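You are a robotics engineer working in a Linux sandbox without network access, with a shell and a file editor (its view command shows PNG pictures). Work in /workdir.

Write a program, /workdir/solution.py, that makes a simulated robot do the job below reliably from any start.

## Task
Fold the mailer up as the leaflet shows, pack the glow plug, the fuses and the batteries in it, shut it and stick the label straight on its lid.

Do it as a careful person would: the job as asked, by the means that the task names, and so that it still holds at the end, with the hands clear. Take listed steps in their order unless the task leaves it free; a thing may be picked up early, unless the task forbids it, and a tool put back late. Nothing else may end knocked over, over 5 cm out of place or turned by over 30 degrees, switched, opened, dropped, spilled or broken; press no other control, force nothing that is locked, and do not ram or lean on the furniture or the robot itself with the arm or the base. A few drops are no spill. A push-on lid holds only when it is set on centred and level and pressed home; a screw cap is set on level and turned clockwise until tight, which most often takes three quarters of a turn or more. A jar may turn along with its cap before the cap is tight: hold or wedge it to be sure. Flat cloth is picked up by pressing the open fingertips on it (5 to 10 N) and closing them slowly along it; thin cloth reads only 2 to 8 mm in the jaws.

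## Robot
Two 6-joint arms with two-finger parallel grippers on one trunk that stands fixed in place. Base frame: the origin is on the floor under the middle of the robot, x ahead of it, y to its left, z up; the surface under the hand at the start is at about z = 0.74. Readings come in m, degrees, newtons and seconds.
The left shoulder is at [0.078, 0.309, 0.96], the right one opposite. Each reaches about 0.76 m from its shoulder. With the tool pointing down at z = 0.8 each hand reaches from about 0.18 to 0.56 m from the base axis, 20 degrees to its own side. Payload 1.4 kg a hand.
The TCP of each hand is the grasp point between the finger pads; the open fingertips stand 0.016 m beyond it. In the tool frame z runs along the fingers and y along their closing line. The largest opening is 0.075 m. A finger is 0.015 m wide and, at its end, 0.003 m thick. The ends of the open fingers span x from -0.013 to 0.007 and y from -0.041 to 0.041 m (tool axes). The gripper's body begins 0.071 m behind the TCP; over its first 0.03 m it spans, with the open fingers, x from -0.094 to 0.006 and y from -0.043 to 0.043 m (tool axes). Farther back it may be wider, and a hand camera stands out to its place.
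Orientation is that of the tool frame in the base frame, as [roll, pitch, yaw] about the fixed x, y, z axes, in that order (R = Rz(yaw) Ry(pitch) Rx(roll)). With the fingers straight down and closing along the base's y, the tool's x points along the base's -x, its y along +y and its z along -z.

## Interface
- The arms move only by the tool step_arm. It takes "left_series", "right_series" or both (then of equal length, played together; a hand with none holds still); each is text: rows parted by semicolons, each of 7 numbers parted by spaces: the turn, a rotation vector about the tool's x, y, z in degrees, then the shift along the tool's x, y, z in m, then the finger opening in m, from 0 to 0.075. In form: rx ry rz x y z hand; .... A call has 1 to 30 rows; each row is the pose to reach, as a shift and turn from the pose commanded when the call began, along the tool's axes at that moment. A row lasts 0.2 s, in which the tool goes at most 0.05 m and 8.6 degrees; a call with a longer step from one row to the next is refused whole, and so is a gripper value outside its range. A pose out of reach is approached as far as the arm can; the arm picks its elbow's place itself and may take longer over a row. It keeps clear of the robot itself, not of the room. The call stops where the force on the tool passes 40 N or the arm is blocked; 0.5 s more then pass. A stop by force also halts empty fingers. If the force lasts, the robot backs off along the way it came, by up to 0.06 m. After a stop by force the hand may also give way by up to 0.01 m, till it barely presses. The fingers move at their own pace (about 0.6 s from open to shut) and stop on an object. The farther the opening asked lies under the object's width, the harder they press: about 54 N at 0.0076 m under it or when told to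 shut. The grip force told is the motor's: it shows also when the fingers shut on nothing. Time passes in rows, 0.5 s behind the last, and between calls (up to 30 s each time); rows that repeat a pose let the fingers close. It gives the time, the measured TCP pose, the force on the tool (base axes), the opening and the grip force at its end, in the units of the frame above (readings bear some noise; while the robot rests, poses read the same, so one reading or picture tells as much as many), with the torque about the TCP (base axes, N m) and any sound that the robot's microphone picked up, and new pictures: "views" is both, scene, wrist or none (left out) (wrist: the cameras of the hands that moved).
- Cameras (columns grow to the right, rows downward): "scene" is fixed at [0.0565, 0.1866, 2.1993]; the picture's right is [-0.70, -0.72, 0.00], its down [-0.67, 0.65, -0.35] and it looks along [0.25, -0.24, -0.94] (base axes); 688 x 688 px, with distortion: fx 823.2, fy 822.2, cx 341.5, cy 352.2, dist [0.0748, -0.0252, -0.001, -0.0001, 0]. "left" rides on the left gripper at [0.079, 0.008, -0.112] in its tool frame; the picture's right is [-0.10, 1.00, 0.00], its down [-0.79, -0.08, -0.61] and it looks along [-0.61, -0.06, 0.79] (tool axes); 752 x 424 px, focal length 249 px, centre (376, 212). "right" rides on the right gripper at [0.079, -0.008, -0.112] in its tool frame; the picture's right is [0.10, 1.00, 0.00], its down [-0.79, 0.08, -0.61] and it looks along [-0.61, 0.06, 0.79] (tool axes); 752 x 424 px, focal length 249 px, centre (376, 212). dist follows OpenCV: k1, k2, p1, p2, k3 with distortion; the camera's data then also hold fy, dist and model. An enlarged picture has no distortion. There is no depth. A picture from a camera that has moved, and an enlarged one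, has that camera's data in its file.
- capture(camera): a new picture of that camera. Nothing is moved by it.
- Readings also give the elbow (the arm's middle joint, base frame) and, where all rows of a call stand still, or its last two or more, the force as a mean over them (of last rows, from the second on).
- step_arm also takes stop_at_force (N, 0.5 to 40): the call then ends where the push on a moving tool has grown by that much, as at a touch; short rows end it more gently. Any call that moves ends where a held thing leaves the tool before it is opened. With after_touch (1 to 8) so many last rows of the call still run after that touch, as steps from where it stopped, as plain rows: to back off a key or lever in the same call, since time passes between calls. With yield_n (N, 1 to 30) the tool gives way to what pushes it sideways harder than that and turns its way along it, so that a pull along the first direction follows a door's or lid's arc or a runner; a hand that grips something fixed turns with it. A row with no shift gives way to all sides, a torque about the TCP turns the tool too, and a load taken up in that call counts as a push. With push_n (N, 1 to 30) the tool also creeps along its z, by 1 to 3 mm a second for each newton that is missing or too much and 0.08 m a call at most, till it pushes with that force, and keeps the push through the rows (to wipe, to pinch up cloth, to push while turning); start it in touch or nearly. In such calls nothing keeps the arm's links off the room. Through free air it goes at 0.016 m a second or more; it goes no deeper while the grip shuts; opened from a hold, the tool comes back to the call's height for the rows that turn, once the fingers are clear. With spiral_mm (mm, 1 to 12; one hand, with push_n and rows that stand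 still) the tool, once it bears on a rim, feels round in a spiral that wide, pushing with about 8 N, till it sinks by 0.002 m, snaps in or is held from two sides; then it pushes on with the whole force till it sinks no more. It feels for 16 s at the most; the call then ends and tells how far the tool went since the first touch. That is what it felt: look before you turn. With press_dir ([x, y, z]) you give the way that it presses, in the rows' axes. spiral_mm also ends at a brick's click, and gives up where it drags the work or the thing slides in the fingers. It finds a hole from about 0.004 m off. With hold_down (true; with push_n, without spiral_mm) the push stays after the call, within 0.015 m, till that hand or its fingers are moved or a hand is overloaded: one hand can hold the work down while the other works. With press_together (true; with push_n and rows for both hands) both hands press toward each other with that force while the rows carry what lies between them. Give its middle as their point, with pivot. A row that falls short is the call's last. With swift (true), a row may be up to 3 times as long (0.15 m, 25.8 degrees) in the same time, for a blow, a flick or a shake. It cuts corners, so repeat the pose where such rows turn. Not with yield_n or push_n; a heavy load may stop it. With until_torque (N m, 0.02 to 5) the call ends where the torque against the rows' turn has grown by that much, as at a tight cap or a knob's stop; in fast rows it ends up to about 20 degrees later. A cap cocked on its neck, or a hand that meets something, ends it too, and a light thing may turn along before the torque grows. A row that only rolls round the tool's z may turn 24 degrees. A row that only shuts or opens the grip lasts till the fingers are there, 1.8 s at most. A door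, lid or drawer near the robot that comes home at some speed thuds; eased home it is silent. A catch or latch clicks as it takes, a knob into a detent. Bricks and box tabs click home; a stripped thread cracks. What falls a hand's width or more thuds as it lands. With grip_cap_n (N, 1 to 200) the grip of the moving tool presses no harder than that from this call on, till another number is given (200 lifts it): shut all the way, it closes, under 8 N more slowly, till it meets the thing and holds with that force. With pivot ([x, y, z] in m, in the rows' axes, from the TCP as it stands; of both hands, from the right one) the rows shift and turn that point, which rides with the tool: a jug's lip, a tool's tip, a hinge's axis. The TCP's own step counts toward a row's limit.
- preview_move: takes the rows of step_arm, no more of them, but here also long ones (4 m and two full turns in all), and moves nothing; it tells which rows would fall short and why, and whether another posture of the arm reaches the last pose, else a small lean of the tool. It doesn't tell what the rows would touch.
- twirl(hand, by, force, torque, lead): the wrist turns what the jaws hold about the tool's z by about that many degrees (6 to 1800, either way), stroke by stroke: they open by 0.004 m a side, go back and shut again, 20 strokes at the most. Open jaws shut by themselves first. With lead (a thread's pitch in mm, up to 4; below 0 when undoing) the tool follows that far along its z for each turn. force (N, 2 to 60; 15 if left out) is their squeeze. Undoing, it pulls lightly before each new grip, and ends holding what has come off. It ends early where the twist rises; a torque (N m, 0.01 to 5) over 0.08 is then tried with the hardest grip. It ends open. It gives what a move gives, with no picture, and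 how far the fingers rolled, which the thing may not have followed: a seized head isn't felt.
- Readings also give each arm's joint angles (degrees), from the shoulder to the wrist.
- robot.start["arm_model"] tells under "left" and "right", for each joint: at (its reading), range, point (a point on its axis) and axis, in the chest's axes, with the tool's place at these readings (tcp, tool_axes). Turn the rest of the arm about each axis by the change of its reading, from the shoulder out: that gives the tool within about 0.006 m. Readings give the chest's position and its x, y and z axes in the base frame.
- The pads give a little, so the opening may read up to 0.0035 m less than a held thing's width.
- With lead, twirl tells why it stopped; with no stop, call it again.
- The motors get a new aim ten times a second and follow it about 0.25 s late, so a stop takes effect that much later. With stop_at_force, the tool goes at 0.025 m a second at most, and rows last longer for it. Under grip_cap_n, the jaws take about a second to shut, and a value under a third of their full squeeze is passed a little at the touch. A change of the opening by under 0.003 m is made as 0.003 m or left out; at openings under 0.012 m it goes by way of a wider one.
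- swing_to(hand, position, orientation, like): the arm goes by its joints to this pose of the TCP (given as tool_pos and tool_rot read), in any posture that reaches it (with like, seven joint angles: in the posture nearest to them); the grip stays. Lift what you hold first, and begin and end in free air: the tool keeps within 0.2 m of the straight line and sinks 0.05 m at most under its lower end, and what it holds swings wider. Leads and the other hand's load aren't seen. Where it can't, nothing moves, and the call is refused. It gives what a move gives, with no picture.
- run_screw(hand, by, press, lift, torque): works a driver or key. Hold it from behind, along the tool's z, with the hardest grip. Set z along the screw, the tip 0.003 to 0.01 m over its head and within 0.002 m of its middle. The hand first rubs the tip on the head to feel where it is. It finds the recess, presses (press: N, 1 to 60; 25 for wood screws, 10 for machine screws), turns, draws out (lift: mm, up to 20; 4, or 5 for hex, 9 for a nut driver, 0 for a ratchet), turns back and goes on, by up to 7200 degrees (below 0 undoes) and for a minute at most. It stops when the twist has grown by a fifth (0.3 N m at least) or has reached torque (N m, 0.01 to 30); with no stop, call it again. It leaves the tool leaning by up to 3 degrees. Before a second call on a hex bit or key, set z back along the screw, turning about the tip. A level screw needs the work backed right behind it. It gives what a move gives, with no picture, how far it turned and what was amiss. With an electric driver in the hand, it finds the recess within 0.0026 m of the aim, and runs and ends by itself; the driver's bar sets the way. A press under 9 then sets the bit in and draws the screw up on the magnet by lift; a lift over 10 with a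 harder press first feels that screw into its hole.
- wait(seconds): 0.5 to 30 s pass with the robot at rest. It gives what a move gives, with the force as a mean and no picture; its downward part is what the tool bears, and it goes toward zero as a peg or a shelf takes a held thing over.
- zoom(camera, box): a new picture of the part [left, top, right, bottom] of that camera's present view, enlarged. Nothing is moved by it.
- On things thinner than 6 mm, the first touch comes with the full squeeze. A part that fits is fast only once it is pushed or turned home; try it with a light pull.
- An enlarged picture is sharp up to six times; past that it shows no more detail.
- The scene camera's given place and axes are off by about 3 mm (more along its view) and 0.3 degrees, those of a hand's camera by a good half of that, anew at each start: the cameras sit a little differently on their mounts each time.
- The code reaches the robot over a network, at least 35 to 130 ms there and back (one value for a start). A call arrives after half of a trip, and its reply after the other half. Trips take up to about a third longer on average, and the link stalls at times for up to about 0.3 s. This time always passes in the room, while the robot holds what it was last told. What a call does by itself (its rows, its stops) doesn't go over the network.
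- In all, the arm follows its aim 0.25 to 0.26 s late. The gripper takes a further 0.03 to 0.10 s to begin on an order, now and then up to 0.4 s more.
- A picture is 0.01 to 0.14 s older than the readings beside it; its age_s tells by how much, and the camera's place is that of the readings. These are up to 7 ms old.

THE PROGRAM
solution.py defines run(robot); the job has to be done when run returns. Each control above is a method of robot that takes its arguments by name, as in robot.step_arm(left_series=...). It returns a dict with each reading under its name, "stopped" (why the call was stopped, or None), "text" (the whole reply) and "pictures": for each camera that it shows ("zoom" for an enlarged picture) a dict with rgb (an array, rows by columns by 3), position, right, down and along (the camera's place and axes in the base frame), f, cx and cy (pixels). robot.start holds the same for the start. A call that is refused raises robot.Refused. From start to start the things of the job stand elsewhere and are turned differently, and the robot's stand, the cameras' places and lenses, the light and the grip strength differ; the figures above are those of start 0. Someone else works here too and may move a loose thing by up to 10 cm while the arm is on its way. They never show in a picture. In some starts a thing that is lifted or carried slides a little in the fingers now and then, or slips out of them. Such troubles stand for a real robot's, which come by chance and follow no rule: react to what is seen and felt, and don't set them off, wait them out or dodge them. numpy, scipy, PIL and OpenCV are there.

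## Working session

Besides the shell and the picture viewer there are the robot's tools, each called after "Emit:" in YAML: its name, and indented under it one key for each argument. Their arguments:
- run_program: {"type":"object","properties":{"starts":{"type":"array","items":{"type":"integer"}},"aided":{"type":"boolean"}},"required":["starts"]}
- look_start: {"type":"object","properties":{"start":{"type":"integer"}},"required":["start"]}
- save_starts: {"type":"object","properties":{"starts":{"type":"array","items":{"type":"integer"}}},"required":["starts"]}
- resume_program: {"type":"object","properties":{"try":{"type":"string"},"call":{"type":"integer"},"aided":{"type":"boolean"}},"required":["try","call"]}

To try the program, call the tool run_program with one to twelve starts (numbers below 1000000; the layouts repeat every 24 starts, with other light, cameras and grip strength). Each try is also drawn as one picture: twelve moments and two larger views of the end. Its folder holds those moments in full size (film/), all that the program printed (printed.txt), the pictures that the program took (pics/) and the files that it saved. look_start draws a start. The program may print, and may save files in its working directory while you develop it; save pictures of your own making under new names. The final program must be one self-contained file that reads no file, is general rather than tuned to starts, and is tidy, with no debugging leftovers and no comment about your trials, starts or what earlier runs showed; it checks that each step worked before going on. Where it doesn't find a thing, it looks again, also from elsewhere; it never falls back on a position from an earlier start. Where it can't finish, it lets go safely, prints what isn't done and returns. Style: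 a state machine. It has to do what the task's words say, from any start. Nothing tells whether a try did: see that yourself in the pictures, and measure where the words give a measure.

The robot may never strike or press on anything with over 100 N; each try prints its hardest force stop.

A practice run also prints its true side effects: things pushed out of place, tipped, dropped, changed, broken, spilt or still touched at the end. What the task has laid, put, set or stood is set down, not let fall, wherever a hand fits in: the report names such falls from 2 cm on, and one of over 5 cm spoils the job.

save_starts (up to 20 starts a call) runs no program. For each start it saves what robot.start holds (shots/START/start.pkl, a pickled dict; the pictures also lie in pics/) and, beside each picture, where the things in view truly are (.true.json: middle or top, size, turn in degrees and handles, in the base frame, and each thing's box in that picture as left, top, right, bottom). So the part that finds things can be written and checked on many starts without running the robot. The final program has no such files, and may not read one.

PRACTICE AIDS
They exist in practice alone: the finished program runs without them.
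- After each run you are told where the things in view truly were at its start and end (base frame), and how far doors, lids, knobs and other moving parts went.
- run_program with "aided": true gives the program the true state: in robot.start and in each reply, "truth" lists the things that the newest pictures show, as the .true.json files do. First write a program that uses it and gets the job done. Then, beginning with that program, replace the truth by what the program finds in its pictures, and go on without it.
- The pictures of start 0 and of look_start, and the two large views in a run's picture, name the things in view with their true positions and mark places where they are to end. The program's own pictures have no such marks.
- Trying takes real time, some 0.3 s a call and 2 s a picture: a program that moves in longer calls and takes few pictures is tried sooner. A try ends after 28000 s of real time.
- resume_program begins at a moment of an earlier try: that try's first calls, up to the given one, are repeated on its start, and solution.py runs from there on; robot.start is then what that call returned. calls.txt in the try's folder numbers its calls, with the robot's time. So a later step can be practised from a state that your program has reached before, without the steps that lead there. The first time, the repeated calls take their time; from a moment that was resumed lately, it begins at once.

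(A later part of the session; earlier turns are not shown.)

```bash
cd /workdir; tail -n 150 runs/053_start44/log.txt | cut -c1-200 | grep -v -e 'obs ' -e 'fit ' | tail -90; ls runs/053_start44
```

```text
656.8 -- fold_wings | li=1(-0) fl=15 Rto=86(95) Rwi=82(84) Lin=90(99) @420,-5,-90 @420,-20,-91 t0 c437
666.5   see56 lr ok 509/53 d1,-2,-0 Rou=96(90) Rto=86(95) Rin=92(84)
674.3 pinched r [ 36.8 -54.9  33.9] aim [ 40.  -57.9  32.8] F [ 2.  -0.2  1. ] w 2.7 | fr=90 ba=89 RF=90 RB=90 Rou=90 Rto=95 Rin=84 Rwi=84 LF=90 @423,-21,-92 t2
677.0   see57 lr ok 356/32 d-2,-1,-1 Rou=93(90) Rto=85(95) Rin=92(84)
680.3 touch left wing [ 0.7 -1.2 -4. ] F [-1.1  6.2  0. ]
682.2    stroke 62/60 off 6 push 1.0 out 0.0 l [-107.9   26.7  115.9] aim [-105.4   31.7  118.5] F [-2.5  2.9  0. ] | fr=90 RF=90 RB=90 Rou=90 Rto=95 Rin=84 LB=90 Lou=90 Lto=80 Lwi=45 @423,-21,-92 t2
683.7    stroke 91/100 off 4 push 1.0 out -1.0 l [-87.4  27.1 116. ] aim [-81.3  25.2 119.6] F [-2.4  2.7 -1.4] | fr=89 RF=90 Rou=90 Rto=95 Rin=84 LB=90 Lou=90 Lto=80 Lin=99 Lwi=82 @423,-21,-92 t1
684.9    stroke 122/125 off 4 push 2.2 out -0.6 l [-67.3  31.1 116.7] aim [-64.9  31.3 120.1] F [-1.9  0.2  2.7] | fr=88 RF=90 Rou=90 Rto=95 Rin=84 LB=90 Lto=80 Lin=99 Lwi=120 @423,-21,-92 t0
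686.4    stroke 165/168 off 7 push 2.6 out -0.3 l [-54.3  50.2 114.5] aim [-49.7  50.5 119.4] F [-3.3 -4.2  2.1] | fr=88 li=-7 RF=90 Rou=90 Rto=95 Rin=84 LB=90 Lto=80 Lin=99 Lwi=150 @423,-21,-92 t0
687.3    stroke 168/168 off 2 push 2.9 out 0.5 l [-50.4  50.8 117.2] aim [-49.7  50.5 119.4] F [-2.6 -4.3  0.3] | fr=88 li=-8 fl=15 RF=90 Rou=90 Rto=95 Rin=84 LB=90 Lto=80 Lwi=153 @423,-21,-92 t0
690.9    dwell l [-49.7  52.3 119.2] aim [-49.7  50.5 119.4] F [-2.7 -3.7  1.6] | fr=88 li=-8 fl=15 RF=90 Rou=90 Rto=95 Rin=84 LB=90 Lto=80 Lwi=155 @423,-21,-92 t0
694.4   see58 lr ok 335/60 d2,-1,-0 li=-3() Rou=95(90) Rto=85(95) Rin=92(84) Lto=84(80)
698.8 -- fold_wings | li=-3(-1) Rto=85(95) Rin=92(84) Lwi=91(89) @421,-8,-92 @423,-21,-92 t0 c463
701.6   see59 lr ok 495/24 d1,-1,-0 Rou=91() Lto=83(80) Lin=89(99) Lwi=93(89)
705.3 hold l [-89.  -16.9  63. ] aim [-89. -12.  65.] F [-4.8 -2.6 20.7] | fr=89 ba=89 fl=15 LF=90 LB=90 Lou=90 Lto=80 Lin=99 Lwi=89 @423,-21,-92 t0
708.0    !card -1 row 0 r:flap 3
710.5 pinched r [ 23.5  62.  176.5] aim [ 25.   60.2 180.4] F [ 2.1 -1.9  1.3] w 2.3 | fr=89 fl=16 Rwi=84 LF=90 LB=90 Lou=90 Lto=80 Lin=99 Lwi=89 @424,-22,-92 t0
715.0 turned 100 r [ 22.3  72.8 166.6] aim [ 25.   73.1 166.5] F [ 3.1 -3.1  3.1] w 2.3 | fr=89 li=-8 fl=94 Rwi=84 LF=90 LB=90 Lou=90 Lto=80 Lin=99 Lwi=89 @424,-22,-92 t0
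724.2   see60 lr ok 540/34 d0,0,0 fl=52(52) Lin=88(99) Lwi=94(89)
724.2 -- fold_flap | li=0(1) fl=52(52) Rou=90 Lin=88(99) @422,-8,-92 @424,-22,-92 t0 c479
731.5   see61 lr ok 454/28 d-0,-1,0 Lin=89(99) Lwi=94(89)
736.1 landed r [ 16.6  52.7 195.5] aim [ 15.6  54.6 194.3] F [-2.3  4.4  2.2] w 46.0 | fr=89 ba=90 li=2 fl=57 Rwi=84 LF=90 Lou=90 Lto=80 Lin=99 Lwi=89 @424,-22,-92 t0
736.1    !card -1 row 9 r:flap 20
740.4 STOPPED stopped in row 15 (right hand): the held thing left the tool; the commanded pose is now the measured one
742.0 over r [ 17.1 -38.   67.5] aim [ 15.6 -29.6  75.9] F [-0.6 -0.3  3.6] w 25.4 | fr=89 li=79 fl=117 RF=90 Rwi=89 LF=90 Lou=90 Lto=80 Lin=99 Lwi=89 @422,-23,-92 t0
747.3   see62 lr ok 446/17 d-1,-2,-1 fl=86(88) Rto=85(95) Lin=88(99) Lwi=94(89)
747.3 -- shut_lid | li=90(92) fl=86(88) Rto=85(95) Lin=88(99) @421,-11,-92 @421,-26,-93 t0 c493
747.3 label plan (np.float64(10.717457948577415), (180, 0, 45))
747.3 move [421.4 -11.3] -92.2 -> [ 425. -130.] -92.2
747.3 grip right [ 0.   0.  62.1] 0.0 7 7
756.0   see63 lr ok 361/21 d1,-2,0 li=92(92) fl=84(88) Rto=85(95) Rin=92(84) Rwi=82(89) Lin=88(99) Lwi=94(89)
764.2 hauling lag [-8.3  8.1  0. ] r [126.9  12.8  59.8] aim [119.    4.3  62.1] F [-5.7  1.1 10.8] w 70.2 | fr=89 ba=91 li=92 fl=88 RF=90 Rou=90 Rto=95 Rin=84 Rwi=89 Lwi=89 @430,-148,-94 t0
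765.4 hauled [ 431.8 -138.   -93.3] @429,-148,-94 t0
767.5   see64 lr ok 402/16 d1,0,0 fl=83(88) Rto=85(95) Rin=92(84) Rwi=82(89) Lwi=94(89)
767.5 -- move_mailer | li=93(91) fl=83(88) Rto=85(95) Rin=92(84) Rwi=82(89) @433,-138,-93 @429,-148,-94 t0 c506
767.5 label plan (np.float64(17.551694782291833), (180, 0, 45))
776.8   spot label right (array([ 435.8, -511.3,   75.8]), -53)
778.2   spot label right (array([ 437.8, -512. ,   75. ]), -53)
786.4 peeled 0.4
786.4 -- peel_label | Rto=85(95) Rin=92(84) Rwi=82(89) Lin=88(99) @433,-138,-93 @429,-148,-94 t0 c517
791.6   see65 lr ok 462/21 d1,3,0 fl=83(88) Rto=84(95) Lin=88(99) Lwi=94(89)
801.2 laid r [ 11.6 -25.3  70.6] aim [ 10.  -26.8  66.5] F [ 0.5 -0.9  5.5] | fr=89 li=92 fl=88 RF=90 Rou=90 Rto=95 Rin=85 Rwi=89 Lto=80 Lwi=89 @433,-146,-94 t0
805.4 hold l [12.9 31.4 64.6] aim [ 8.  34.  65.1] F [ 0.  -0.7  7.6] | fr=89 ba=91 li=92 fl=88 RF=90 Rto=95 Rin=85 Rwi=89 Lto=80 Lwi=89 @433,-146,-94 t0
805.4    !hands 17 row 1/11
808.4 -- lay_label | Rto=84(95) Rin=92(85) Rwi=82(89) @435,-134,-93 @432,-146,-94 t0 c534
813.2   see66 lr ok 390/23 d2,-0,1 li=90(91) fl=83(88) Rto=85(95) Rin=92(85) Rwi=82(89) Lwi=94(89)
816.9 hold r [71.8 -5.4 63.1] aim [70.  -0.  64.2] F [ 4.  -0.8 17.9] | fr=89 ba=91 li=92 fl=88 RF=90 Rou=90 Rto=95 Rin=85 Rwi=89 Lto=80 @432,-146,-94 t0
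819.8 hold l [ 9.9 41.7 63.2] aim [10.  40.  65.1] F [ 0.7 -0.9  7.2] | fr=89 ba=91 li=92 fl=88 RF=90 Rou=90 Rto=95 Rin=85 Rwi=89 Lwi=89 @432,-146,-94 t0
822.2 wiped l [ 11.  -59.8  55.1] aim [ 10.  -38.   65.1] F [-0.4  4.7  5.4] | fr=85 li=92 fl=88 RF=90 Rou=90 Rto=95 Rin=85 Rwi=89 LF=90 Lwi=89 @431,-146,-94 t0
823.9   see67 lr ok 292/22 d-1,2,-0 fl=83(88) Rto=86(95) Rin=92(85) Rwi=82(89) Lwi=94(89)
823.9   on lid left (array([16.5,  4.7, 61.5]), np.float64(1.2219573264219907))
823.9 -- smooth_label | Rto=86(95) Rin=92(85) Rwi=82(89) @436,-133,-93 @435,-147,-94 t0 c548
830.2   see68 lr ok 550/35 d1,-2,0 Rto=86(95) Rin=92(85) Rwi=82(89) Lin=87(99) Lwi=94(89)
833.7 hold r [ 86.6 -18.8  62.5] aim [ 89. -12.  65.] F [ 3.  -0.6 20. ] | RF=90 Rou=90 Rto=95 Rin=85 Rwi=89 LF=90 Lou=90 Lto=80 Lin=99 Lwi=89 @435,-148,-94 t0
833.7    !card -1 row 4 l:left outer 9
836.3 touch left outer [-2.9 -2.9 43.5] F [ -8.1 -10.2  17.2]
836.3    !card -1 row 0 l:left wing 15
840.2 rolled l [-96.6  -2.7  60.1] aim [-92.9  -0.   16.1] F [-6.6 -8.7 17.4] w 13.3 | RF=90 Rou=90 Rto=95 Rin=85 Rwi=89 LF=90 Lou=90 Lto=81 Lin=98 Lwi=89 @448,-154,-103 t0
844.3 squeezed l [-91.6  -3.3  60.5] aim [-96.6  -2.7  60.1] F [-3.9 -4.5  0.1] | RF=90 Rou=90 Rto=95 Rin=85 Rwi=89 LF=90 Lou=90 Lto=81 Lin=98 Lwi=89 @448,-154,-103 t0
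847.0 regripped 8 l [-90.4  -3.6  61.8] aim [-91.6  -3.3  60.5] F [1.6 1.8 0.8] | RF=90 Rou=90 Rto=95 Rin=85 Rwi=89 LF=90 Lou=90 Lto=81 Lin=98 Lwi=89 @448,-154,-103 t0
848.9 slid l [-89.4  -5.5  57.5] aim [-91.6  -3.3  58.5] F [-2.  -2.1 26.2] | RF=90 Rou=90 Rto=95 Rin=85 Rwi=89 LF=90 Lou=90 Lto=81 Lin=98 Lwi=89 @448,-154,-103 t0
854.0 squeezed l [-91.8  -2.8  60.6] aim [-96.6  -2.7  60.1] F [-3.9 -3.8 -0.6] | RF=90 Rou=90 Rto=95 Rin=85 Rwi=89 LF=90 Lou=90 Lto=81 Lin=98 Lwi=89 @448,-154,-103 t0
856.5 regripped 6 l [-90.3  -2.9  61.3] aim [-91.8  -2.8  60.6] F [2.8 3.4 0.8] | RF=90 Rou=90 Rto=95 Rin=85 Rwi=89 LF=90 Lou=90 Lto=81 Lin=98 Lwi=89 @448,-154,-103 t0
858.4 slid l [-89.5  -4.6  57.4] aim [-91.8  -2.8  58.6] F [-2.4 -1.  26.2] | RF=90 Rou=90 Rto=95 Rin=85 Rwi=89 LF=90 Lou=90 Lto=81 Lin=98 Lwi=89 @448,-154,-103 t0
863.4 squeezed l [-92.6  -2.8  60.7] aim [-96.6  -2.7  60.1] F [-4.3 -3.7  0.4] | RF=90 Rou=90 Rto=95 Rin=85 Rwi=89 LF=90 Lou=90 Lto=81 Lin=98 Lwi=89 @448,-154,-103 t0
866.1 regripped 10 l [-90.4  -2.9  61.7] aim [-92.6  -2.8  60.7] F [2.7 3.  1. ] | RF=90 Rou=90 Rto=95 Rin=85 Rwi=89 LF=90 Lou=90 Lto=81 Lin=98 Lwi=89 @448,-154,-103 t0
868.0 slid l [-89.6  -4.8  57.6] aim [-92.6  -2.8  58.7] F [-1.4  0.1 26. ] | RF=90 Rou=90 Rto=95 Rin=85 Rwi=89 LF=90 Lou=90 Lto=81 Lin=98 Lwi=89 @448,-154,-103 t0
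872.9 squeezed l [-91.8  -1.8  60.3] aim [-96.6  -2.7  60.1] F [-3.5 -3.2  0.4] | RF=90 Rou=90 Rto=95 Rin=85 Rwi=89 LF=90 Lou=90 Lto=81 Lin=98 Lwi=89 @448,-154,-103 t0
875.4 regripped 5 l [-89.9  -1.5  61.4] aim [-91.8  -1.8  60.3] F [2.9 2.5 1. ] | RF=90 Rou=90 Rto=95 Rin=85 Rwi=89 LF=90 Lou=90 Lto=81 Lin=98 Lwi=89 @448,-154,-103 t0
877.3 slid l [-89.3  -3.6  56.8] aim [-91.8  -1.8  58.3] F [-1.6 -2.1 25.4] | RF=90 Rou=90 Rto=95 Rin=85 Rwi=89 LF=90 Lou=90 Lto=81 Lin=98 Lwi=89 @448,-154,-103 t0
882.2 squeezed l [-92.7  -2.6  60.6] aim [-96.6  -2.7  60.1] F [-3.9 -3.3  0.7] | RF=90 Rou=90 Rto=95 Rin=85 Rwi=89 LF=90 Lou=90 Lto=81 Lin=98 Lwi=89 @449,-154,-103 t0
885.0 regripped 8 l [-91.8  -1.6  61.6] aim [-92.7  -2.6  60.6] F [3.2 2.8 1.7] | RF=90 Rou=90 Rto=95 Rin=85 Rwi=89 LF=90 Lou=90 Lto=81 Lin=98 Lwi=89 @449,-154,-103 t0
886.9 slid l [-91.1  -3.   57.3] aim [-92.7  -2.6  58.6] F [-2.4 -1.1 26.5] | RF=90 Rou=90 Rto=95 Rin=85 Rwi=89 LF=90 Lou=90 Lto=81 Lin=98 Lwi=89 @449,-154,-103 t0
892.0 up l [-98.5   5.9 111.9] aim [-95.8  -1.5 115. ] F [ 1.  -0.6 -0.9] w 28.1 | li=92 RF=90 Rou=90 Rto=95 Rin=85 Rwi=89 LF=90 Lto=81 Lin=98 Lwi=89 @449,-154,-103 t0
893.2   see69 lr ok 478/42 d10,-4,-7 fr=92() li=87(92) Rto=89(95) Rin=93(85) Rwi=82(89) LF=84(90) Lou=97() Lto=86(81) Lin=89(98) Lwi=94(89)
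893.2 -- roll_sides | li=87(92) Rto=89(95) Rin=93(85) Rwi=82(89) LF=84(90) Lou=97 Lto=86(81) Lin=89(98) @447,-139,-99 @448,-155,-103 t0 c586
900.3   see70 lr ok 627/73 d5,-4,-2 fl=86() Rto=90(95) Rin=94(85) Rwi=82(89) LF=85(90) LB=20() Lou=96(90) Lto=86(81) Lin=87(98) Lwi=94(89)
905.6 hold l [-88.5  -4.3  63.7] aim [-88.5  -0.   64.8] F [ 0.6 -0.8 18.8] | RF=90 Rou=90 Rto=95 Rin=85 Rwi=89 LF=90 Lou=90 Lto=82 Lin=98 Lwi=89 @448,-155,-103 t0
908.3   see71 lr ok 579/74 d0,-0,0 Rto=91(95) Rin=93(85) Rwi=82(89) LF=86(90) LB=31() Lou=97(90) Lto=86(82) Lin=86(98) Lwi=94(89)
908.3 -- seat_tabs | fl=86 Rin=93(85) Rwi=82(89) LB=31 Lou=97(90) Lin=86(98) @452,-143,-101 @448,-155,-103 t0 c596
912.2   see72 lr ok 515/66 d-0,-0,0 Rto=91(95) Rin=93(85) Rwi=82(89) LF=86(90) Lou=96(90) Lto=87(82) Lin=86(98) Lwi=94(89)
917.5 hold l [-85.7 -33.6  61.3] aim [-88.5 -26.   64.8] F [-0.2  0.4 18.6] | RF=90 Rou=90 Rto=95 Rin=85 Rwi=89 LF=90 Lou=90 Lto=86 Lin=94 Lwi=89 @448,-155,-103 t0
920.3   see73 lr ok 510/29 d0,0,0 li=91() Rto=92(95) Rin=92(85) Rwi=81(89) LF=86(90) LB=83() Lou=96(90) Lin=86(93) Lwi=94(89)
920.3 -- seat_tabs | Rin=92(85) Rwi=81(89) LB=83 Lou=96(90) Lin=86(93) @451,-143,-101 @448,-155,-103 t0 c606
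923.9   see74 lr ok 409/30 d-0,1,0 Rto=91(95) Rin=92(85) Rwi=81(89) LF=85(90) Lou=97(90) Lin=86(93) Lwi=94(89)
927.3 hold l [-92.1  17.7  62.2] aim [-88.5  22.   64.8] F [ 0.  -1.2 17.5] | RF=90 Rou=90 Rto=95 Rin=85 Rwi=89 LF=90 Lou=90 Lto=86 Lin=93 Lwi=89 @448,-155,-103 t0
930.0   see75 lr ok 435/27 d0,0,0 Rto=91(95) Rin=92(85) Rwi=81(89) LF=85(90) Lou=97(90) Lin=86(93) Lwi=94(89)
930.0 -- seat_tabs | Rin=92(85) Rwi=81(89) Lou=97(90) Lin=86(93) @451,-142,-101 @448,-155,-103 t0 c616
933.8   see76 lr ok 381/19 d-0,-1,-1 Rto=91(95) Rin=92(85) Rwi=81(89) LF=85(90)
933.8 -- finish > done | Rin=92(85) Rwi=81(89) @451,-143,-101 @448,-155,-103 t0 c620
calls.txt
film
film.png
fit
log.txt
obs
pics
printed.txt
solution.py
state_44_1260_take_stock86.pkl
state_44_1517_take_stock98.pkl
state_44_1724_take_stock113.pkl
state_44_1934_take_stock127.pkl
state_44_2193_take_stock143.pkl
state_44_2432_take_stock159.pkl
state_44_248_take_stock20.pkl
state_44_2686_take_stock175.pkl
state_44_2919_take_stock191.pkl
state_44_3084_take_stock203.pkl
state_44_3271_take_stock216.pkl
state_44_34_lay_plan5.pkl
state_44_3679_take_stock240.pkl
state_44_3860_recover253.pkl
state_44_397_take_stock30.pkl
state_44_3990_take_stock263.pkl
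state_44_4279_take_stock276.pkl
state_44_4667_take_stock297.pkl
state_44_4863_take_stock310.pkl
state_44_5044_pack321.pkl
state_44_5191_check_packing332.pkl
state_44_5327_check_packing345.pkl
state_44_5437_check_packing357.pkl
state_44_5447_take_stock362.pkl
state_44_547_take_stock42.pkl
state_44_5643_pack373.pkl
state_44_5796_check_packing384.pkl
state_44_5842_take_stock389.pkl
state_44_5995_pack398.pkl
state_44_6159_check_packing408.pkl
state_44_6203_take_stock413.pkl
state_44_64_take_stock8.pkl
state_44_6568_take_stock438.pkl
state_44_6988_take_stock464.pkl
state_44_7242_take_stock480.pkl
state_44_7473_take_stock494.pkl
state_44_7675_take_stock507.pkl
state_44_7864_take_stock518.pkl
state_44_8084_take_stock535.pkl
state_44_810_take_stock57.pkl
state_44_8239_take_stock549.pkl
state_44_8932_take_stock587.pkl
state_44_9083_take_stock597.pkl
state_44_9203_take_stock607.pkl
state_44_9300_take_stock617.pkl
state_44_9338_done621.pkl
state_44_990_take_stock68.pkl
```

View /workdir/runs/053_start44/film.png

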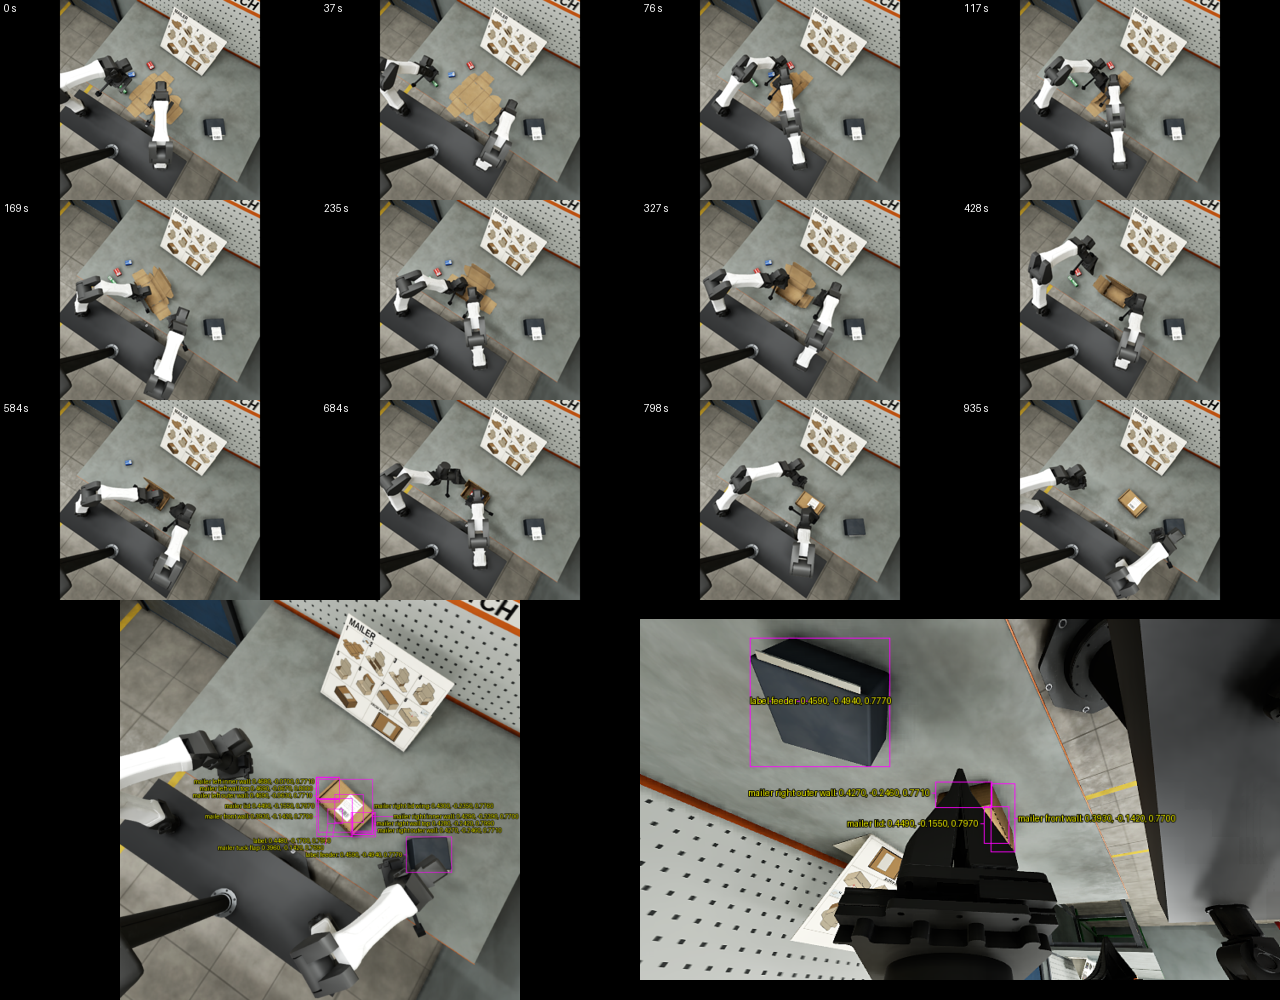

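```bash
cd /workdir; cat src/38_moves.py
```

```text
# ---------------------------------------------------------------- where fingers meet the card

CARD = 2 * HALF
WALL = 61       # the height of a double wall
LID = 60.5      # the height of the shut lid
ELASTIC = 16    # a crease bent by less than this springs back all the way
WALLS = ('front', 'back')
SIDES = {1: 'right', -1: 'left'}
KEPT = 0.55     # the share of a deep bend that stays
LIFTED = 6      # from this angle on, fingers get under a panel's edge
UPRIGHT = 64    # a wall, an ear or a wing that stays at this angle is folded


def on_edge(panel, angles, x, R, overlap):
    """Shut fingers that bear on a panel's free edge from outside and reach past it by the overlap."""
    F, away = panel_frames(angles)[panel], AWAY[panel]
    edge = away * (OUTLINE[panel] @ away[:2]).max() + abs(np.cross(away, UP)) * x
    along, normal = F[:3, :3] @ away, F[:3, 2]
    inward = -R[:, 1] * np.sign(R[:, 1] @ away)
    face = unit(np.cross(np.cross(away, UP), inward))
    face = unit(face * -np.sign(face @ R[:, 2]) + 0.17 * inward)
    tip = apply(F, edge - UP * HALF) - overlap * (face if face @ normal > 0 else along)
    return pose(tip - 3 * inward, R)


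def on_face(panel, angles, spot, R):
    """Shut fingers that bear on a panel's outer face, with their tips behind a spot on it."""
    F = panel_frames(angles)[panel]
    points = SHUT_FINGERS @ R.T @ F[:3, :3] + [*spot, 0]
    depth = points[outside(OUTLINE[panel], points) < 0, 2].max() + HALF
    return pose(apply(F, [*spot, -depth]), R)


class Bend:
    """The way of a hand that bends a crease.

    place(angles) gives the hand's pose. panel is the one that it pushes: across, and inward to its crease.
    give tells how far other creases yield meanwhile.
    """

    def __init__(self, angles, crease, panel, place, push, inward=0.0, give=None):
        self.rest, self.crease, self.panel, self.place = dict(angles), crease, panel, place
        self.push, self.inward, self.give = push, inward, give or {}
        self.start = angles[crease]
        self.shift, self.outward, self.easing = np.zeros(3), 0.0, (45, 75)

    def load(self, angle):
        return np.clip((angle - self.start) / ELASTIC, 0, 1)

    def angles(self, angle):
        given = {name: self.rest[name] + give * self.load(angle) for name, give in self.give.items()}
        return {**self.rest, **given, self.crease: angle}

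    def pose(self, angle):
        return shifted(self.place(self.angles(angle)), self.shift)

    def opening(self, angle):
        return 0

    def directions(self, angle):
        """Along the pushed panel, away from its crease, and across it."""
        F = panel_frames(self.angles(angle))[self.panel]
        return F[:3, :3] @ AWAY[self.panel], F[:3, 2]

    def aside(self, angle):
        """The level direction in which the fingers come off the card."""
        along, across = self.directions(angle)
        upright_crease = self.panel.endswith(('ear', 'wing'))
        return heading(bearing(-across)) if upright_crease else AWAY[self.panel]

    def force(self, angle):
        along, across = self.directions(angle)
        return across * self.push * self.load(angle) + along * (self.outward - np.interp(angle, self.easing, [self.inward, 0]))

    def left_at(self, angle):
        """The angle that the crease keeps after it was bent to this one."""
        return max(self.start, KEPT * angle - np.interp(angle, [20, 130], [8, 0]))

    def outcome(self, angle):
        """The angles that all creases concerned keep."""
        given = {name: self.rest[name] + max(0, give - ELASTIC) for name, give in self.give.items()}
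        return {**given, self.crease: self.left_at(angle)}


def room_under(panel, angles, R):
    """How far fingers can reach past a panel's edge before they meet the table."""
    return max(0, on_edge(panel, angles, 0, R, 0)[2, 3] - standing(R, 0, 0)[2, 3])


def edge_bend(angles, crease, panel, x, R, overlap, push, inward, give=None):
    """A bend by a free edge, with as much of the overlap as there is room for."""
    overlap = min(overlap, room_under(panel, angles, R) / -R[2, 2])
    return Bend(angles, crease, panel, lambda bent: on_edge(panel, bent, x, R, overlap), push, inward, give)


def leaning(forward, outward, sign):
    """With the lid away from the robot: a hand that leans back from the lid, and out to the side of that sign."""
    return attitude(-90, (-90, forward), (90 - 90 * sign, outward))


def ear_bend(angles, ear):
    sign = AWAY[ear][0]

    def place(bent):
        angle = bent[ear]
        if 'front' in ear:
            R = leaning(np.interp(angle, [0, 150], [5, 25]), np.interp(angle, [0, 150], [20, 10]), sign)
            return on_face(ear, bent, (sign * 128, -84), R)
        R = leaning(np.interp(angle, [15, 85, 150], [0, 38, 45]), np.interp(angle, [70, 150], [45, 12]), sign)
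        return on_face(ear, bent, (sign * 125, 80), R)

    return Bend(angles, ear, ear, place, 1.8)


def wing_bend(angles, wing):
    sign = AWAY[wing][0]

    def place(bent):
        angle = bent[wing]
        bent['lid'] += 3 * cos(angle) * min(1, (angle - angles[wing]) / ELASTIC)
        return on_face(wing, bent, (sign * 116, 174), leaning(np.interp(angle, [15, 85, 155], [0, 35, 48]), 50, sign))

    return Bend(angles, wing, wing, place, 1.0)


def on_base(sign):
    return standing(leaning(32, 12, sign), sign * 35, -2, CARD)


def on_wall(sign):
    return standing(leaning(28, 35, sign), sign * 89, -12, WALL)


def on_front(angles, camera, x, lean):
    """Fingers astride the front wall."""
    R = attitude(camera, (camera, lean), (-90, 90 - min(angles['front'], 90)))
    return pose(apply(panel_frames(angles)['front'], [x * cos(camera), -88, 0]), R)


def on_corner(angles, sign, lean, opening, panel):
    """Fingers astride the flap's crease, with the front one on the flap or the back one on the lid."""
    R = attitude(90 - 90 * sign, (90 - 90 * sign, 18), (-90, lean))
    way = 1 if panel == 'flap' else -1
    spot = apply(panel_frames(angles)[panel], (sign * 15, 224.3 + 30 * way, -HALF))
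    return pose(spot + R[:, 1] * np.sign(R[1, 1]) * way * opening / 2 - R[:, 2] * 2, R)


def on_flap(angles, sign):
    """Fingers that take the flap by its faces."""
    R = attitude(90 - 90 * sign, (90 - 90 * sign, 20), (-90, angles['back'] + angles['lid'] + angles['flap'] - 90))
    return pose(apply(panel_frames(angles)['flap'], (sign * 25, 236, 0)), R)


def between(stages, step=12):
    """Rows of numbers that lead from each stage to the next, without the first."""
    stages = np.array(stages, float)
    return [a + t * (b - a) for a, b in zip(stages, stages[1:])
            for t in np.linspace(0, 1, int(abs(b - a).max() / step) + 2)[1:]]


def on_ears(angles, sign, reach=35):
    """Open fingers whose slanting edges lie across the ears at one side, this far out: their pose and opening."""
    frames, side = panel_frames(angles), SIDES[sign]
    x, y = sign * (90 + reach), np.interp(reach, [28, 52.5], [111, 97])
    front, back = apply(frames[side + ' front ear'], (x, -y, 0)), apply(frames[side + ' back ear'], (x, y, 0))
    R = attitude(90 + 90 * sign, (90 - 90 * sign, 50))
    return pose((front + back) / 2 + R @ [14, 0, 8], R), back[1] - front[1] - 9


class Roll(Bend):
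    """Raises a side wall and rolls its inner wall down: first with shut fingers, then between the two.

    Its angle is the outer wall's up to 90, and goes on with the turn of the inner wall.
    """

    def __init__(self, angles, side):
        super().__init__(angles, side + ' outer', side + ' inner', None, 1.7, 1.0)
        self.top, self.sign = side + ' top', AWAY[self.panel][0]
        self.creases = self.crease, self.top, self.panel
        turned = angles[self.top] + angles[self.panel]
        self.begun = 105 + turned if turned > 65 else 0      # the angle to which an earlier roll has left it
        self.room = min(12, (room_under(self.panel, angles, leaning(28, 37, self.sign)) - 4) / cos(40))

    def angles(self, angle):
        turned = max(self.rest[self.top] + self.rest[self.panel] + 15 * self.load(angle), angle - 90)
        top = min(turned * 0.65, 85)
        return {**self.rest, self.crease: min(angle, 90), self.top: top, self.panel: turned - top}

    def grasp(self, angle):
        """The hand's pose and opening."""
        if angle < self.begun:
            T, opening = self.grasp(self.begun)
            frames = [panel_frames(self.angles(stage))[self.crease] for stage in (angle, self.begun)]
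            return frames[0] @ inv(frames[1]) @ T, opening
        lean = np.interp(angle, [90, 180, 240], [30, 13, -7])
        R = leaning(31, lean, self.sign)
        outward = R[:, 1] * np.sign(R[0, 1]) * self.sign
        upper = on_edge(self.panel, self.angles(angle), 0, R, np.interp(angle, [45, 90], [self.room, 12]))
        upper = shifted(upper, -outward * np.interp(angle, [150, 225], [0, 3]))
        wall = 93.2 + HALF + np.interp(angle, [135, 190, 245], [30, 16, 4])
        opening = 72 if angle < 135 else np.clip((wall - self.sign * upper[0, 3]) / cos(lean), 14, 72)
        return shifted(upper, outward * opening / 2), opening

    def pose(self, angle):
        return self.grasp(angle)[0]

    def opening(self, angle):
        return self.grasp(angle)[1]

    def force(self, angle):
        wall = -AWAY[self.panel] * np.interp(angle, [200, 270], [0, 2])
        return super().force(angle) * np.interp(angle, [120, 160, 225, 260], [1, 2, 2, 0]) + wall

    def outcome(self, angle):
        return {**dict(zip(self.creases, (90, 88, 92))), **{SIDES[self.sign] + ear: 90 for ear in (' front ear', ' back ear')}}


# ---------------------------------------------------------------- the order of the folds

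class Move:
    """A bend up to a goal, by the right hand (sign 1) or the left one (-1), and where the other hand holds the mailer.

    keys are poses that the hands pass, each with its hand's sign.
    """

    def __init__(self, sign, bend, goal, held, holding='press'):
        self.sign, self.bend, self.goal, self.held, self.holding = sign, bend, goal, held, holding
        self.name = 'bending the %s to %d degrees' % (bend.crease, goal)
        poses = [bend.pose(angle) for angle in np.linspace(bend.start, goal, 4)]
        beside = shifted(poses[0], bend.aside(bend.start) * (12 + bend.opening(bend.start) / 2))
        self.keys = [(sign, T) for T in poses + [beside, shifted(beside, UP * 80)]] + [(-sign, held), (-sign, raised(held, 85))]


def raised(T, height):
    return shifted(T, UP * max(0, height - T[2, 3]))


def wall_move(angles, side):
    """The next move that stands the back and the front wall up, with the lid to the left (side 1) or the right (-1)."""
    x, camera = -35 * side, 90 + 90 * side
    if any(angles[name] > 40 for name in PANELS if name.endswith('ear')):
        return None
    if angles['back'] < 30 and angles['flap'] < LIFTED:
        bend = edge_bend(angles, 'flap', 'flap', x, attitude(camera, (90, 1)), 0, 6, 14)
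        return Move(-side, bend, 42, standing(attitude(camera, (-90, 28)), x, 165, CARD))
    lean, y = (35, 35) if angles['back'] < 30 else (10, 13)
    by_the_back = standing(attitude(camera, (90, lean)), x, y, CARD)
    if angles['front'] < LIFTED:
        return Move(side, edge_bend(angles, 'front', 'front', x, attitude(camera, (-90, 1)), 0, 6.5, 14), 40, by_the_back)
    if angles['back'] < 60 and angles['front'] < 45:
        bend = edge_bend(angles, 'back', 'flap', 1.5 * x, attitude(camera, (90, 35)), 22, 1.3, 0.7, {'lid': 12, 'flap': 4})
        return Move(-side, bend, 131, standing(attitude(camera, (-90, 50)), 0, -35, CARD))
    if angles['front'] < 55:
        return Move(side, edge_bend(angles, 'front', 'front', x, attitude(camera, (-90, 45)), 16, 5, 2), 142, by_the_back)
    return None


def rolled(angles, sign):
    return sum(angles[SIDES[sign] + part] for part in (' outer', ' top', ' inner')) > 255


def ear_move(angles):
    """The next move that folds an ear in, with the lid away from the robot."""
    for sign, side in SIDES.items():
        for ear in (side + ' back ear', side + ' front ear'):
            if angles[ear] < UPRIGHT and angles[side + ' outer'] < 25:
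                return Move(sign, ear_bend(angles, ear), 150, on_wall(-sign) if rolled(angles, -sign) else on_base(-sign))
    return None


def side_move(angles):
    """The next move that raises a side and rolls it into a double wall."""
    for sign, side in SIDES.items():
        if rolled(angles, sign):
            continue
        outer, top, inner = (side + part for part in (' outer', ' top', ' inner'))
        room = room_under(inner, angles, leaning(0, 0, sign))
        held = on_wall(-sign) if rolled(angles, -sign) else on_base(-sign)
        if room < 4:
            bend = edge_bend(angles, outer, inner, 0, leaning(0, 1, sign), 0, 2.5, 13, {top: 30, inner: 16})
            bend.easing = (2, 25)
            return Move(sign, bend, 17, held)
        if room < 55 and angles[outer] < 45:
            bend = edge_bend(angles, outer, inner, 0, leaning(0, 25, sign), min(room - 2, 14), 1.7, 2, {top: 12, inner: 16})
            return Move(sign, bend, 70, held)
        if rolled(angles, -sign):
            return Move(sign, Roll(angles, side), 250, held)
        return Move(sign, Roll(angles, side), 250, on_ears(angles, -sign)[0], 'clamp')
    return None


def wing_move(angles):
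    """The next move that folds a wing of the lid, while the other hand pinches the front wall."""
    for sign, side in SIDES.items():
        if angles[side + ' wing'] < UPRIGHT:
            return Move(sign, wing_bend(angles, side + ' wing'), 168, on_front(angles, 90 + 90 * sign, 40, 25), 'pinch')
    return None


def rehearse(angles, next_move):
    """All moves that follow from these angles, and the angles in the end."""
    moves = []
    while move := next_move(angles):
        moves.append(move)
        angles = {**angles, **move.bend.outcome(move.goal)}
    return moves, angles
```

```bash
cd /workdir; cat src/30_vision.py
```

```text
# ---------------------------------------------------------------- pictures

class Picture:
    """One picture with its camera's data, and the colour measures that tell card from the rest."""

    def __init__(self, data, camera):
        self.camera = camera
        self.rgb = np.asarray(data['rgb'])
        self.size = np.array(self.rgb.shape[1::-1])
        self.focal = np.array([data['f'], data.get('fy', data['f'])])
        self.centre = np.array([data['cx'], data['cy']]) - 0.5
        self.distortion = data.get('dist')
        self.pose = pose(np.array(data['position']) * 1000 - UP * TABLE_Z,
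                         rigid([data['right'], data['down'], data['along']]))
        self.log = np.log(cv2.GaussianBlur(self.rgb.astype(np.float32), (0, 0), 0.8) + 10)
        self.light = self.log.mean(2)
        self.warmth = self.log[..., 0] - self.log[..., 2]
        counts, edges = np.histogram(self.warmth[self.light > 4.2], np.arange(-0.4, 0.4, 0.02))
        self.card_warmth = edges[counts.argmax()] + 0.25
        self.dark = 3.8 if camera == 'scene' else np.median(self.light[300:380, 320:430]) + 0.35

    def pixels(self, X, C):
        """Where points appear to a camera whose pose, in the points' frame, is C."""
        Y = (X - C[:3, 3]) @ C[:3, :3]
        x = Y[..., :2] / np.maximum(Y[..., 2:], 1)
        if self.distortion is not None:
            k1, k2, p1, p2, k3 = self.distortion
            r, a, b = np.minimum((x * x).sum(-1, keepdims=True), 1), x[..., :1], x[..., 1:]
            x = x * (1 + k1 * r + k2 * r ** 2 + k3 * r ** 3) + np.concatenate(
                [2 * p1 * a * b + p2 * (r + 2 * a * a), p1 * (r + 2 * b * b) + 2 * p2 * a * b], -1)
        return x * self.focal + self.centre

    def is_card(self):
        green = (self.log[..., 0] - self.log[..., 1]) / np.maximum(self.warmth, 0.01)
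        return (self.warmth > self.card_warmth) & (self.warmth < self.card_warmth + 0.75) & (green < 0.6) & (self.light > 3.8)

    def shows(self, U, border=3):
        return ((U > border) & (U < self.size - 1 - border)).all(-1)

    @staticmethod
    def sample(layer, U):
        return map_coordinates(layer, [U[..., 1], U[..., 0]], order=1, mode='nearest')


def edge_places(angles, chosen, faces):
    """Edge samples in the mailer's frame, on the given faces of the card, and their panels' axes."""
    frames = panel_frames(angles)
    F = np.array([frames[name] for name in PANELS])[EDGE_PANEL[chosen]]
    local = EDGE_POINT[chosen] + np.outer(faces, UP * HALF)
    return np.einsum('nij,nj->ni', F[:, :3, :3], local) + F[:, :3, 3], F[:, :3, :3]


def edges_in_view(picture, C, angles):
    """The edge samples a camera sees: number, face, pixel, outward normal, and whether no card lies behind."""
    eye, frames = C[:3, 3], panel_frames(angles)
    X, R = edge_places(angles, slice(None), np.zeros(len(EDGE_PANEL)))
    distance = np.linalg.norm(eye - X, axis=1)
    facing = ((eye - X) * R[:, :, 2]).sum(1) / distance
    faces = np.sign(facing)
    X = X + faces[:, None] * HALF * R[:, :, 2]
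    U = picture.pixels(X, C)
    along = picture.pixels(X + np.einsum('nij,nj->ni', R, EDGE_TANGENT), C) - U
    out = picture.pixels(X + np.einsum('nij,nj->ni', R, EDGE_OUT), C) - U
    length = np.linalg.norm(along, axis=1) + 1e-9
    N = np.c_[along[:, 1], -along[:, 0]] / length[:, None]
    N *= np.sign((N * out).sum(1))[:, None]
    folded = np.array([abs(angles.get(name, 0)) > 35 for name in PANELS])[EDGE_PANEL]
    seen = np.flatnonzero(((X - eye) @ C[:3, 2] > 25) & picture.shows(U) & (abs(facing) > 0.08)
                          & (length * distance > 0.25 * picture.focal[0]) & (folded | ~EDGE_IS_CREASE))
    seen = seen[(1 - card_met(frames, eye, X[seen], EDGE_PANEL[seen])[0]) * distance[seen] < 1.5]
    beyond = X[seen] + (N[seen] @ C[:3, :2].T) * (3.5 + distance[seen, None] / picture.focal[0])
    return seen, faces[seen], U[seen], N[seen], card_met(frames, eye, beyond)[1] < 0


def edge_candidates(picture, U, N, rim, reach):
    """Along each normal: where edges lie, how strong they are, and whether a hand hides the place."""
    s = np.arange(-reach - 1.5, reach + 1.6, 0.5)
    line = U[:, None] + s[None, :, None] * N[:, None]
    warmth, light = picture.sample(picture.warmth, line), picture.sample(picture.light, line)
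    card = (warmth > picture.card_warmth) & (light > 3.4)
    rim_step = (warmth[:, :-4] - warmth[:, 4:]) * card[:, :-4]
    inner_step = 2 * abs(light[:, :-4] - light[:, 4:]) * card[:, :-4]
    step = np.where(rim[:, None], rim_step, inner_step)
    before, middle, after = step[:, :-2], step[:, 1:-1], step[:, 2:]
    peak = (middle >= before) & (middle > after) & (middle > 0.12)
    place = s[3:-3] + 0.25 * (before - after) / np.minimum(before - 2 * middle + after, -1e-6)
    hidden = ((light < picture.dark) & ~card)[:, abs(s) < 4].any(1)
    return np.where(peak, place, 0), peak * np.minimum(middle / 0.25, 1), hidden


class View:
    """A picture and the pose that its camera is thought to have in the mailer's frame."""

    def __init__(self, picture, C):
        self.picture, self.C = picture, C
        self.pivot = np.zeros(3) if picture.camera == 'scene' else C[:3, 3] + 150 * C[:3, 2]

    def nudged(self, x):
        R = turn(x[3:6])
        return pose(self.pivot + R @ (self.C[:3, 3] - self.pivot) + x[:3], R @ self.C[:3, :3])

    def nudge_to(self, C):
        D = C @ inv(self.C)
        return np.r_[apply(D, self.pivot) - self.pivot, turn_of(D[:3, :3])]


class EdgeFit:
    """Fits the cameras' poses in the mailer's frame, and the loose creases' angles, to the edges in pictures."""

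    def __init__(self, views, spread, angles, loose, nudges, reaches):
        self.views, self.first_angles, self.loose, self.n = views, angles, list(loose), len(spread)
        self.x = np.r_[nudges, np.zeros(len(loose))]
        self.prior = np.diag(np.r_[np.zeros(self.n), [1 / loose[name] ** 2 for name in self.loose]])
        self.prior[:self.n, :self.n] = np.linalg.inv(spread)
        for reach in reaches:
            self.improve(reach)
        self.angles = self.angles_at(self.x[self.n:])
        self.merit = self.matched - self.missed - self.x @ self.prior @ self.x

    def angles_at(self, changes):
        return {**self.first_angles, **{name: self.first_angles[name] + c for name, c in zip(self.loose, changes)}}

    def evidence(self, number, reach):
        """For the edges in one view: their Jacobian, which are rims, and what the picture has near them."""
        view, columns = self.views[number], np.r_[6 * number:6 * number + 6, self.n:len(self.x)]
        x = self.x[columns]
        edges = edges_in_view(view.picture, view.nudged(x), self.angles_at(x[6:]))
        seen, faces, U, N, rim = [part[edges[-1] | (reach <= 12)] for part in edges]

        def offsets(x):
            X = edge_places(self.angles_at(x[6:]), seen, faces)[0]
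            return ((view.picture.pixels(X, view.nudged(x)) - U) * N).sum(1)

        J = np.zeros((len(seen), len(self.x)))
        J[:, columns] = slope(offsets, x)
        return (J, rim, *edge_candidates(view.picture, U, N, rim, reach), EDGE_PANEL[seen], U, np.full(len(U), number))

    def improve(self, reach):
        parts = zip(*[self.evidence(number, reach) for number in range(len(self.views))])
        J, rim, place, strength, hidden, panel, U, number = map(np.concatenate, parts)
        change, each = np.zeros(len(self.x)), np.arange(len(J))
        for scale in reach * np.array([0.7, 0.5, 0.4, 0.3, 0.3]):
            score = strength / (1 + ((place - (J @ change)[:, None]) / scale) ** 2) ** 2
            best = score.argmax(1)
            weight = score[each, best] * np.where(rim, 1, 0.5) / (4 * scale ** 2 + 1)
            H = J.T @ (J * weight[:, None]) + self.prior
            change = np.linalg.solve(H, J.T @ (weight * place[each, best]) - self.prior @ self.x)
        self.x = self.x + change
        self.covariance = np.linalg.inv(H)
        good = (strength[each, best] > 0) & (abs(place[each, best] - J @ change) < 1.5)
        bad = ~good & ~hidden & rim
        self.matched, self.missed = int(good.sum()), int(bad.sum())
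        self.astray = [name for n, name in enumerate(PANELS) if bad[panel == n].sum() > 10 + (good & rim)[panel == n].sum()]
        self.marks = U, good, rim, hidden, number


# ---------------------------------------------------------------- what is known

UNSURE = 10     # a crease's doubt from which on any angle is tried for it


def shapes(name):
    """The angles that are worth trying for a crease, and for a side's three creases together."""
    side, _, part = name.partition(' ')
    if part == 'outer':
        return [{side + ' outer': outer, side + ' top': top, side + ' inner': inner} for outer, top, inner in
                ((0, 14, 0), (18, 16, 4), (35, 20, 8), (52, 22, 10), (52, 38, 40), (52, 38, 68), (72, 45, 50), (90, 50, 50), (90, 88, 92))]
    return [] if part in ('top', 'inner') else [{name: angle} for angle in range(0, 111, 10)]


class Tracker:
    """A Kalman filter on the arms' joint offsets, the cameras' mounts and the mailer's place; and its creases."""

    OFFSETS = {'left': slice(0, 6), 'right': slice(9, 15)}
    MOUNTS = {'left': slice(6, 9), 'right': slice(15, 18)}
    SCENE, PLACE = slice(18, 24), slice(24, 27)
    MEANS = {'left': slice(27, 33), 'right': slice(33, 39)}     # about these the offsets vary with the posture
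    VARIATION = 0.9
    UNMODELLED = np.array([1.0, 1.0, 1.0, 0.25, 0.25, 0.25])
    SURPRISE = np.diag(([1.0] * 6 + [0] * 3) * 2 + [0] * 6 + [6, 6, 2] + [0] * 12) ** 2

    def __init__(self, rig):
        self.rig = rig
        self.x = np.zeros(39)
        self.P = np.diag(([0] * 6 + [1.2] * 3) * 2 + [3, 3, 5, 0.3, 0.3, 0.3, 100, 100, 30] + [1.2, 1.2, 1.5, 2, 2, 2] * 2) ** 2
        for name in HANDS:
            self.drift(name, 0)
        self.angles = {name: 0.0 for name in PANELS[1:]}
        self.doubt = {name: 0.0 for name in PANELS[1:]}
        self.postures = {name: arm.angles for name, arm in rig.arms.items()}

    @property
    def M(self):
        return flat_pose(*self.x[self.PLACE])

    def place(self, x, y, yaw, shift=10, twist=3):
        """The mailer is now about here."""
        self.x[self.PLACE] = x, y, yaw
        self.P[self.PLACE, :] = self.P[:, self.PLACE] = 0
        self.disturb(shift, twist)

    def disturb(self, shift, twist):
        self.P[self.PLACE, self.PLACE] += np.diag([shift, shift, twist]) ** 2

    def drift(self, name, kept):
        """An arm has moved: its offsets keep only this share of their difference from their means."""
        joints, F = self.OFFSETS[name], np.eye(len(self.x))
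        F[joints, joints], F[joints, self.MEANS[name]] = np.eye(6) * kept, np.eye(6) * (1 - kept)
        self.x, self.P = F @ self.x, F @ self.P @ F.T
        self.P[joints, joints] += np.eye(6) * (1 - kept ** 2) * self.VARIATION ** 2

    def camera(self, picture, x=None):
        """The true pose of the camera that has just taken this picture."""
        x = self.x if x is None else x
        if picture.camera == 'scene':
            error = x[self.SCENE]
            return picture.pose @ pose(error[:3], turn(error[3:]))
        arm = self.rig.arms[picture.camera]
        mount = inv(arm.forward(arm.angles)) @ picture.pose
        return arm.true_pose(x[self.OFFSETS[arm.name]]) @ mount @ pose(x[self.MOUNTS[arm.name]])

    def search(self, picture, middle, span, twist):
        """The place (x, y, yaw) within these bounds at which the mailer's shape covers the most card."""
        C = self.camera(picture)
        frames = panel_frames(self.angles)
        X, R = edge_places(self.angles, slice(None, None, 5), np.zeros(len(EDGE_PANEL[::5])))
        out = np.einsum('nij,nj->ni', R, EDGE_OUT[::5])
        bare = card_met(frames, apply(inv(self.M), C[:3, 3]), X + 12 * out)[1] < 0
        points = np.vstack([X - 12 * out, (X + 12 * out)[bare]])
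        weights = np.r_[np.ones(len(X)), -np.ones(bare.sum())]
        card = np.where(picture.is_card(), 1, -0.4).astype(np.float32)

        def best(middle, span, twist, step):
            blur = 0.4 * step * picture.focal[0] / np.linalg.norm(C[:3, 3] - [*middle[:2], 0])
            layer = cv2.copyMakeBorder(cv2.GaussianBlur(card, (0, 0), blur), 1, 1, 1, 1, cv2.BORDER_CONSTANT, 0)
            steps = np.arange(-span, span + 1, step)
            places = np.array([(middle[0] + x, middle[1] + y, 0) for x in steps for y in steps])
            found = []
            for yaw in middle[2] + np.arange(-twist, twist + 1, step / 2):
                U = picture.pixels(places[:, None] + points @ turn(UP * yaw).T, C)
                U = np.clip(U + 1.5, 0, picture.size + 1).astype(int)
                scores = layer[U[..., 1], U[..., 0]] @ weights
                found.append((scores.max(), *places[scores.argmax(), :2], yaw))
            return sorted(found, reverse=True)

        return max(best(rough[1:], 18, 9, 6)[0] for rough in best(middle, span, twist, 20)[:5])[1:]

    def expect(self, angles, doubt):
        """These creases have been bent, to about these angles."""
        self.angles.update(angles)
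        self.doubt.update({name: max(doubt, self.doubt[name]) for name in angles})

    def know(self, angles, doubt):
        """These creases are held at these angles."""
        self.angles.update(angles)
        self.doubt.update(dict.fromkeys(angles, doubt))

    def observe(self, *pictures):
        """Fits the mailer to pictures just taken, and tells whether it was there."""
        for name in [picture.camera for picture in pictures if picture.camera in HANDS]:
            now = self.rig.arms[name].angles
            moved, self.postures[name] = abs(now - self.postures[name]), now
            self.drift(name, 1 / np.hypot(1, 0.11 + 0.014 * moved + 0.009 * moved.max()))

        def relative(picture, x):
            return inv(flat_pose(*x[self.PLACE])) @ self.camera(picture, x)

        views = [View(picture, relative(picture, self.x)) for picture in pictures]
        J = slope(lambda x: np.concatenate([view.nudge_to(relative(view.picture, x)) for view in views]), self.x)
        loose = {name: max(doubt, 3) for name, doubt in self.doubt.items() if doubt > 1.5 or abs(self.angles[name]) > 8}
        guesses = []
        for P, reaches, odds in ((self.P, [12], 15), (self.P + self.SURPRISE, [30, 20, 12], 0), (self.P + self.SURPRISE, [12], 0)):
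            spread = J @ P @ J.T + np.diag(np.tile(self.UNMODELLED, len(views)) ** 2)
            fit = EdgeFit(views, spread, self.angles, loose, np.zeros(len(J)), reaches + [8, 5, 3, 3])
            guesses.append((fit.merit + odds, fit, P, spread))
        _, fit, P, spread = max(guesses, key=lambda guess: guess[0])
        self.why = [round(g[0]) for g in guesses]
        for name in PANELS[1:]:
            if name in loose and (loose[name] >= UNSURE or name in fit.astray and fit.matched > fit.missed):
                for shape in shapes(name):
                    if max(abs(angle - fit.angles[crease]) for crease, angle in shape.items()) > 5:
                        loose.update({crease: max(6, loose.get(crease, 0)) for crease in shape})
                        other = EdgeFit(views, spread, {**fit.angles, **shape}, dict(loose), fit.x[:fit.n], [8, 8, 5, 3, 3])
                        fit = other if other.merit > fit.merit + 8 and other.matched > fit.matched + 4 else fit
        self.last_fit = fit
        if fit.matched < 50 or fit.missed > 0.6 * fit.matched:
            return False
        gain = P @ J.T @ np.linalg.inv(spread)
        self.x = self.x + gain @ fit.x[:fit.n]
        self.P = P - gain @ (spread - fit.covariance[:fit.n, :fit.n]) @ gain.T
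        self.angles.update(fit.angles)
        for name, variance in zip(fit.loose, fit.covariance.diagonal()[fit.n:]):
            self.doubt[name] = min(loose[name], 3 * variance ** 0.5 + 0.2 * loose[name])
        for name, arm in self.rig.arms.items():
            change = self.x[self.OFFSETS[name]] - arm.offset
            arm.offset, arm.aim = arm.offset + change, arm.aim + change
        return True
```

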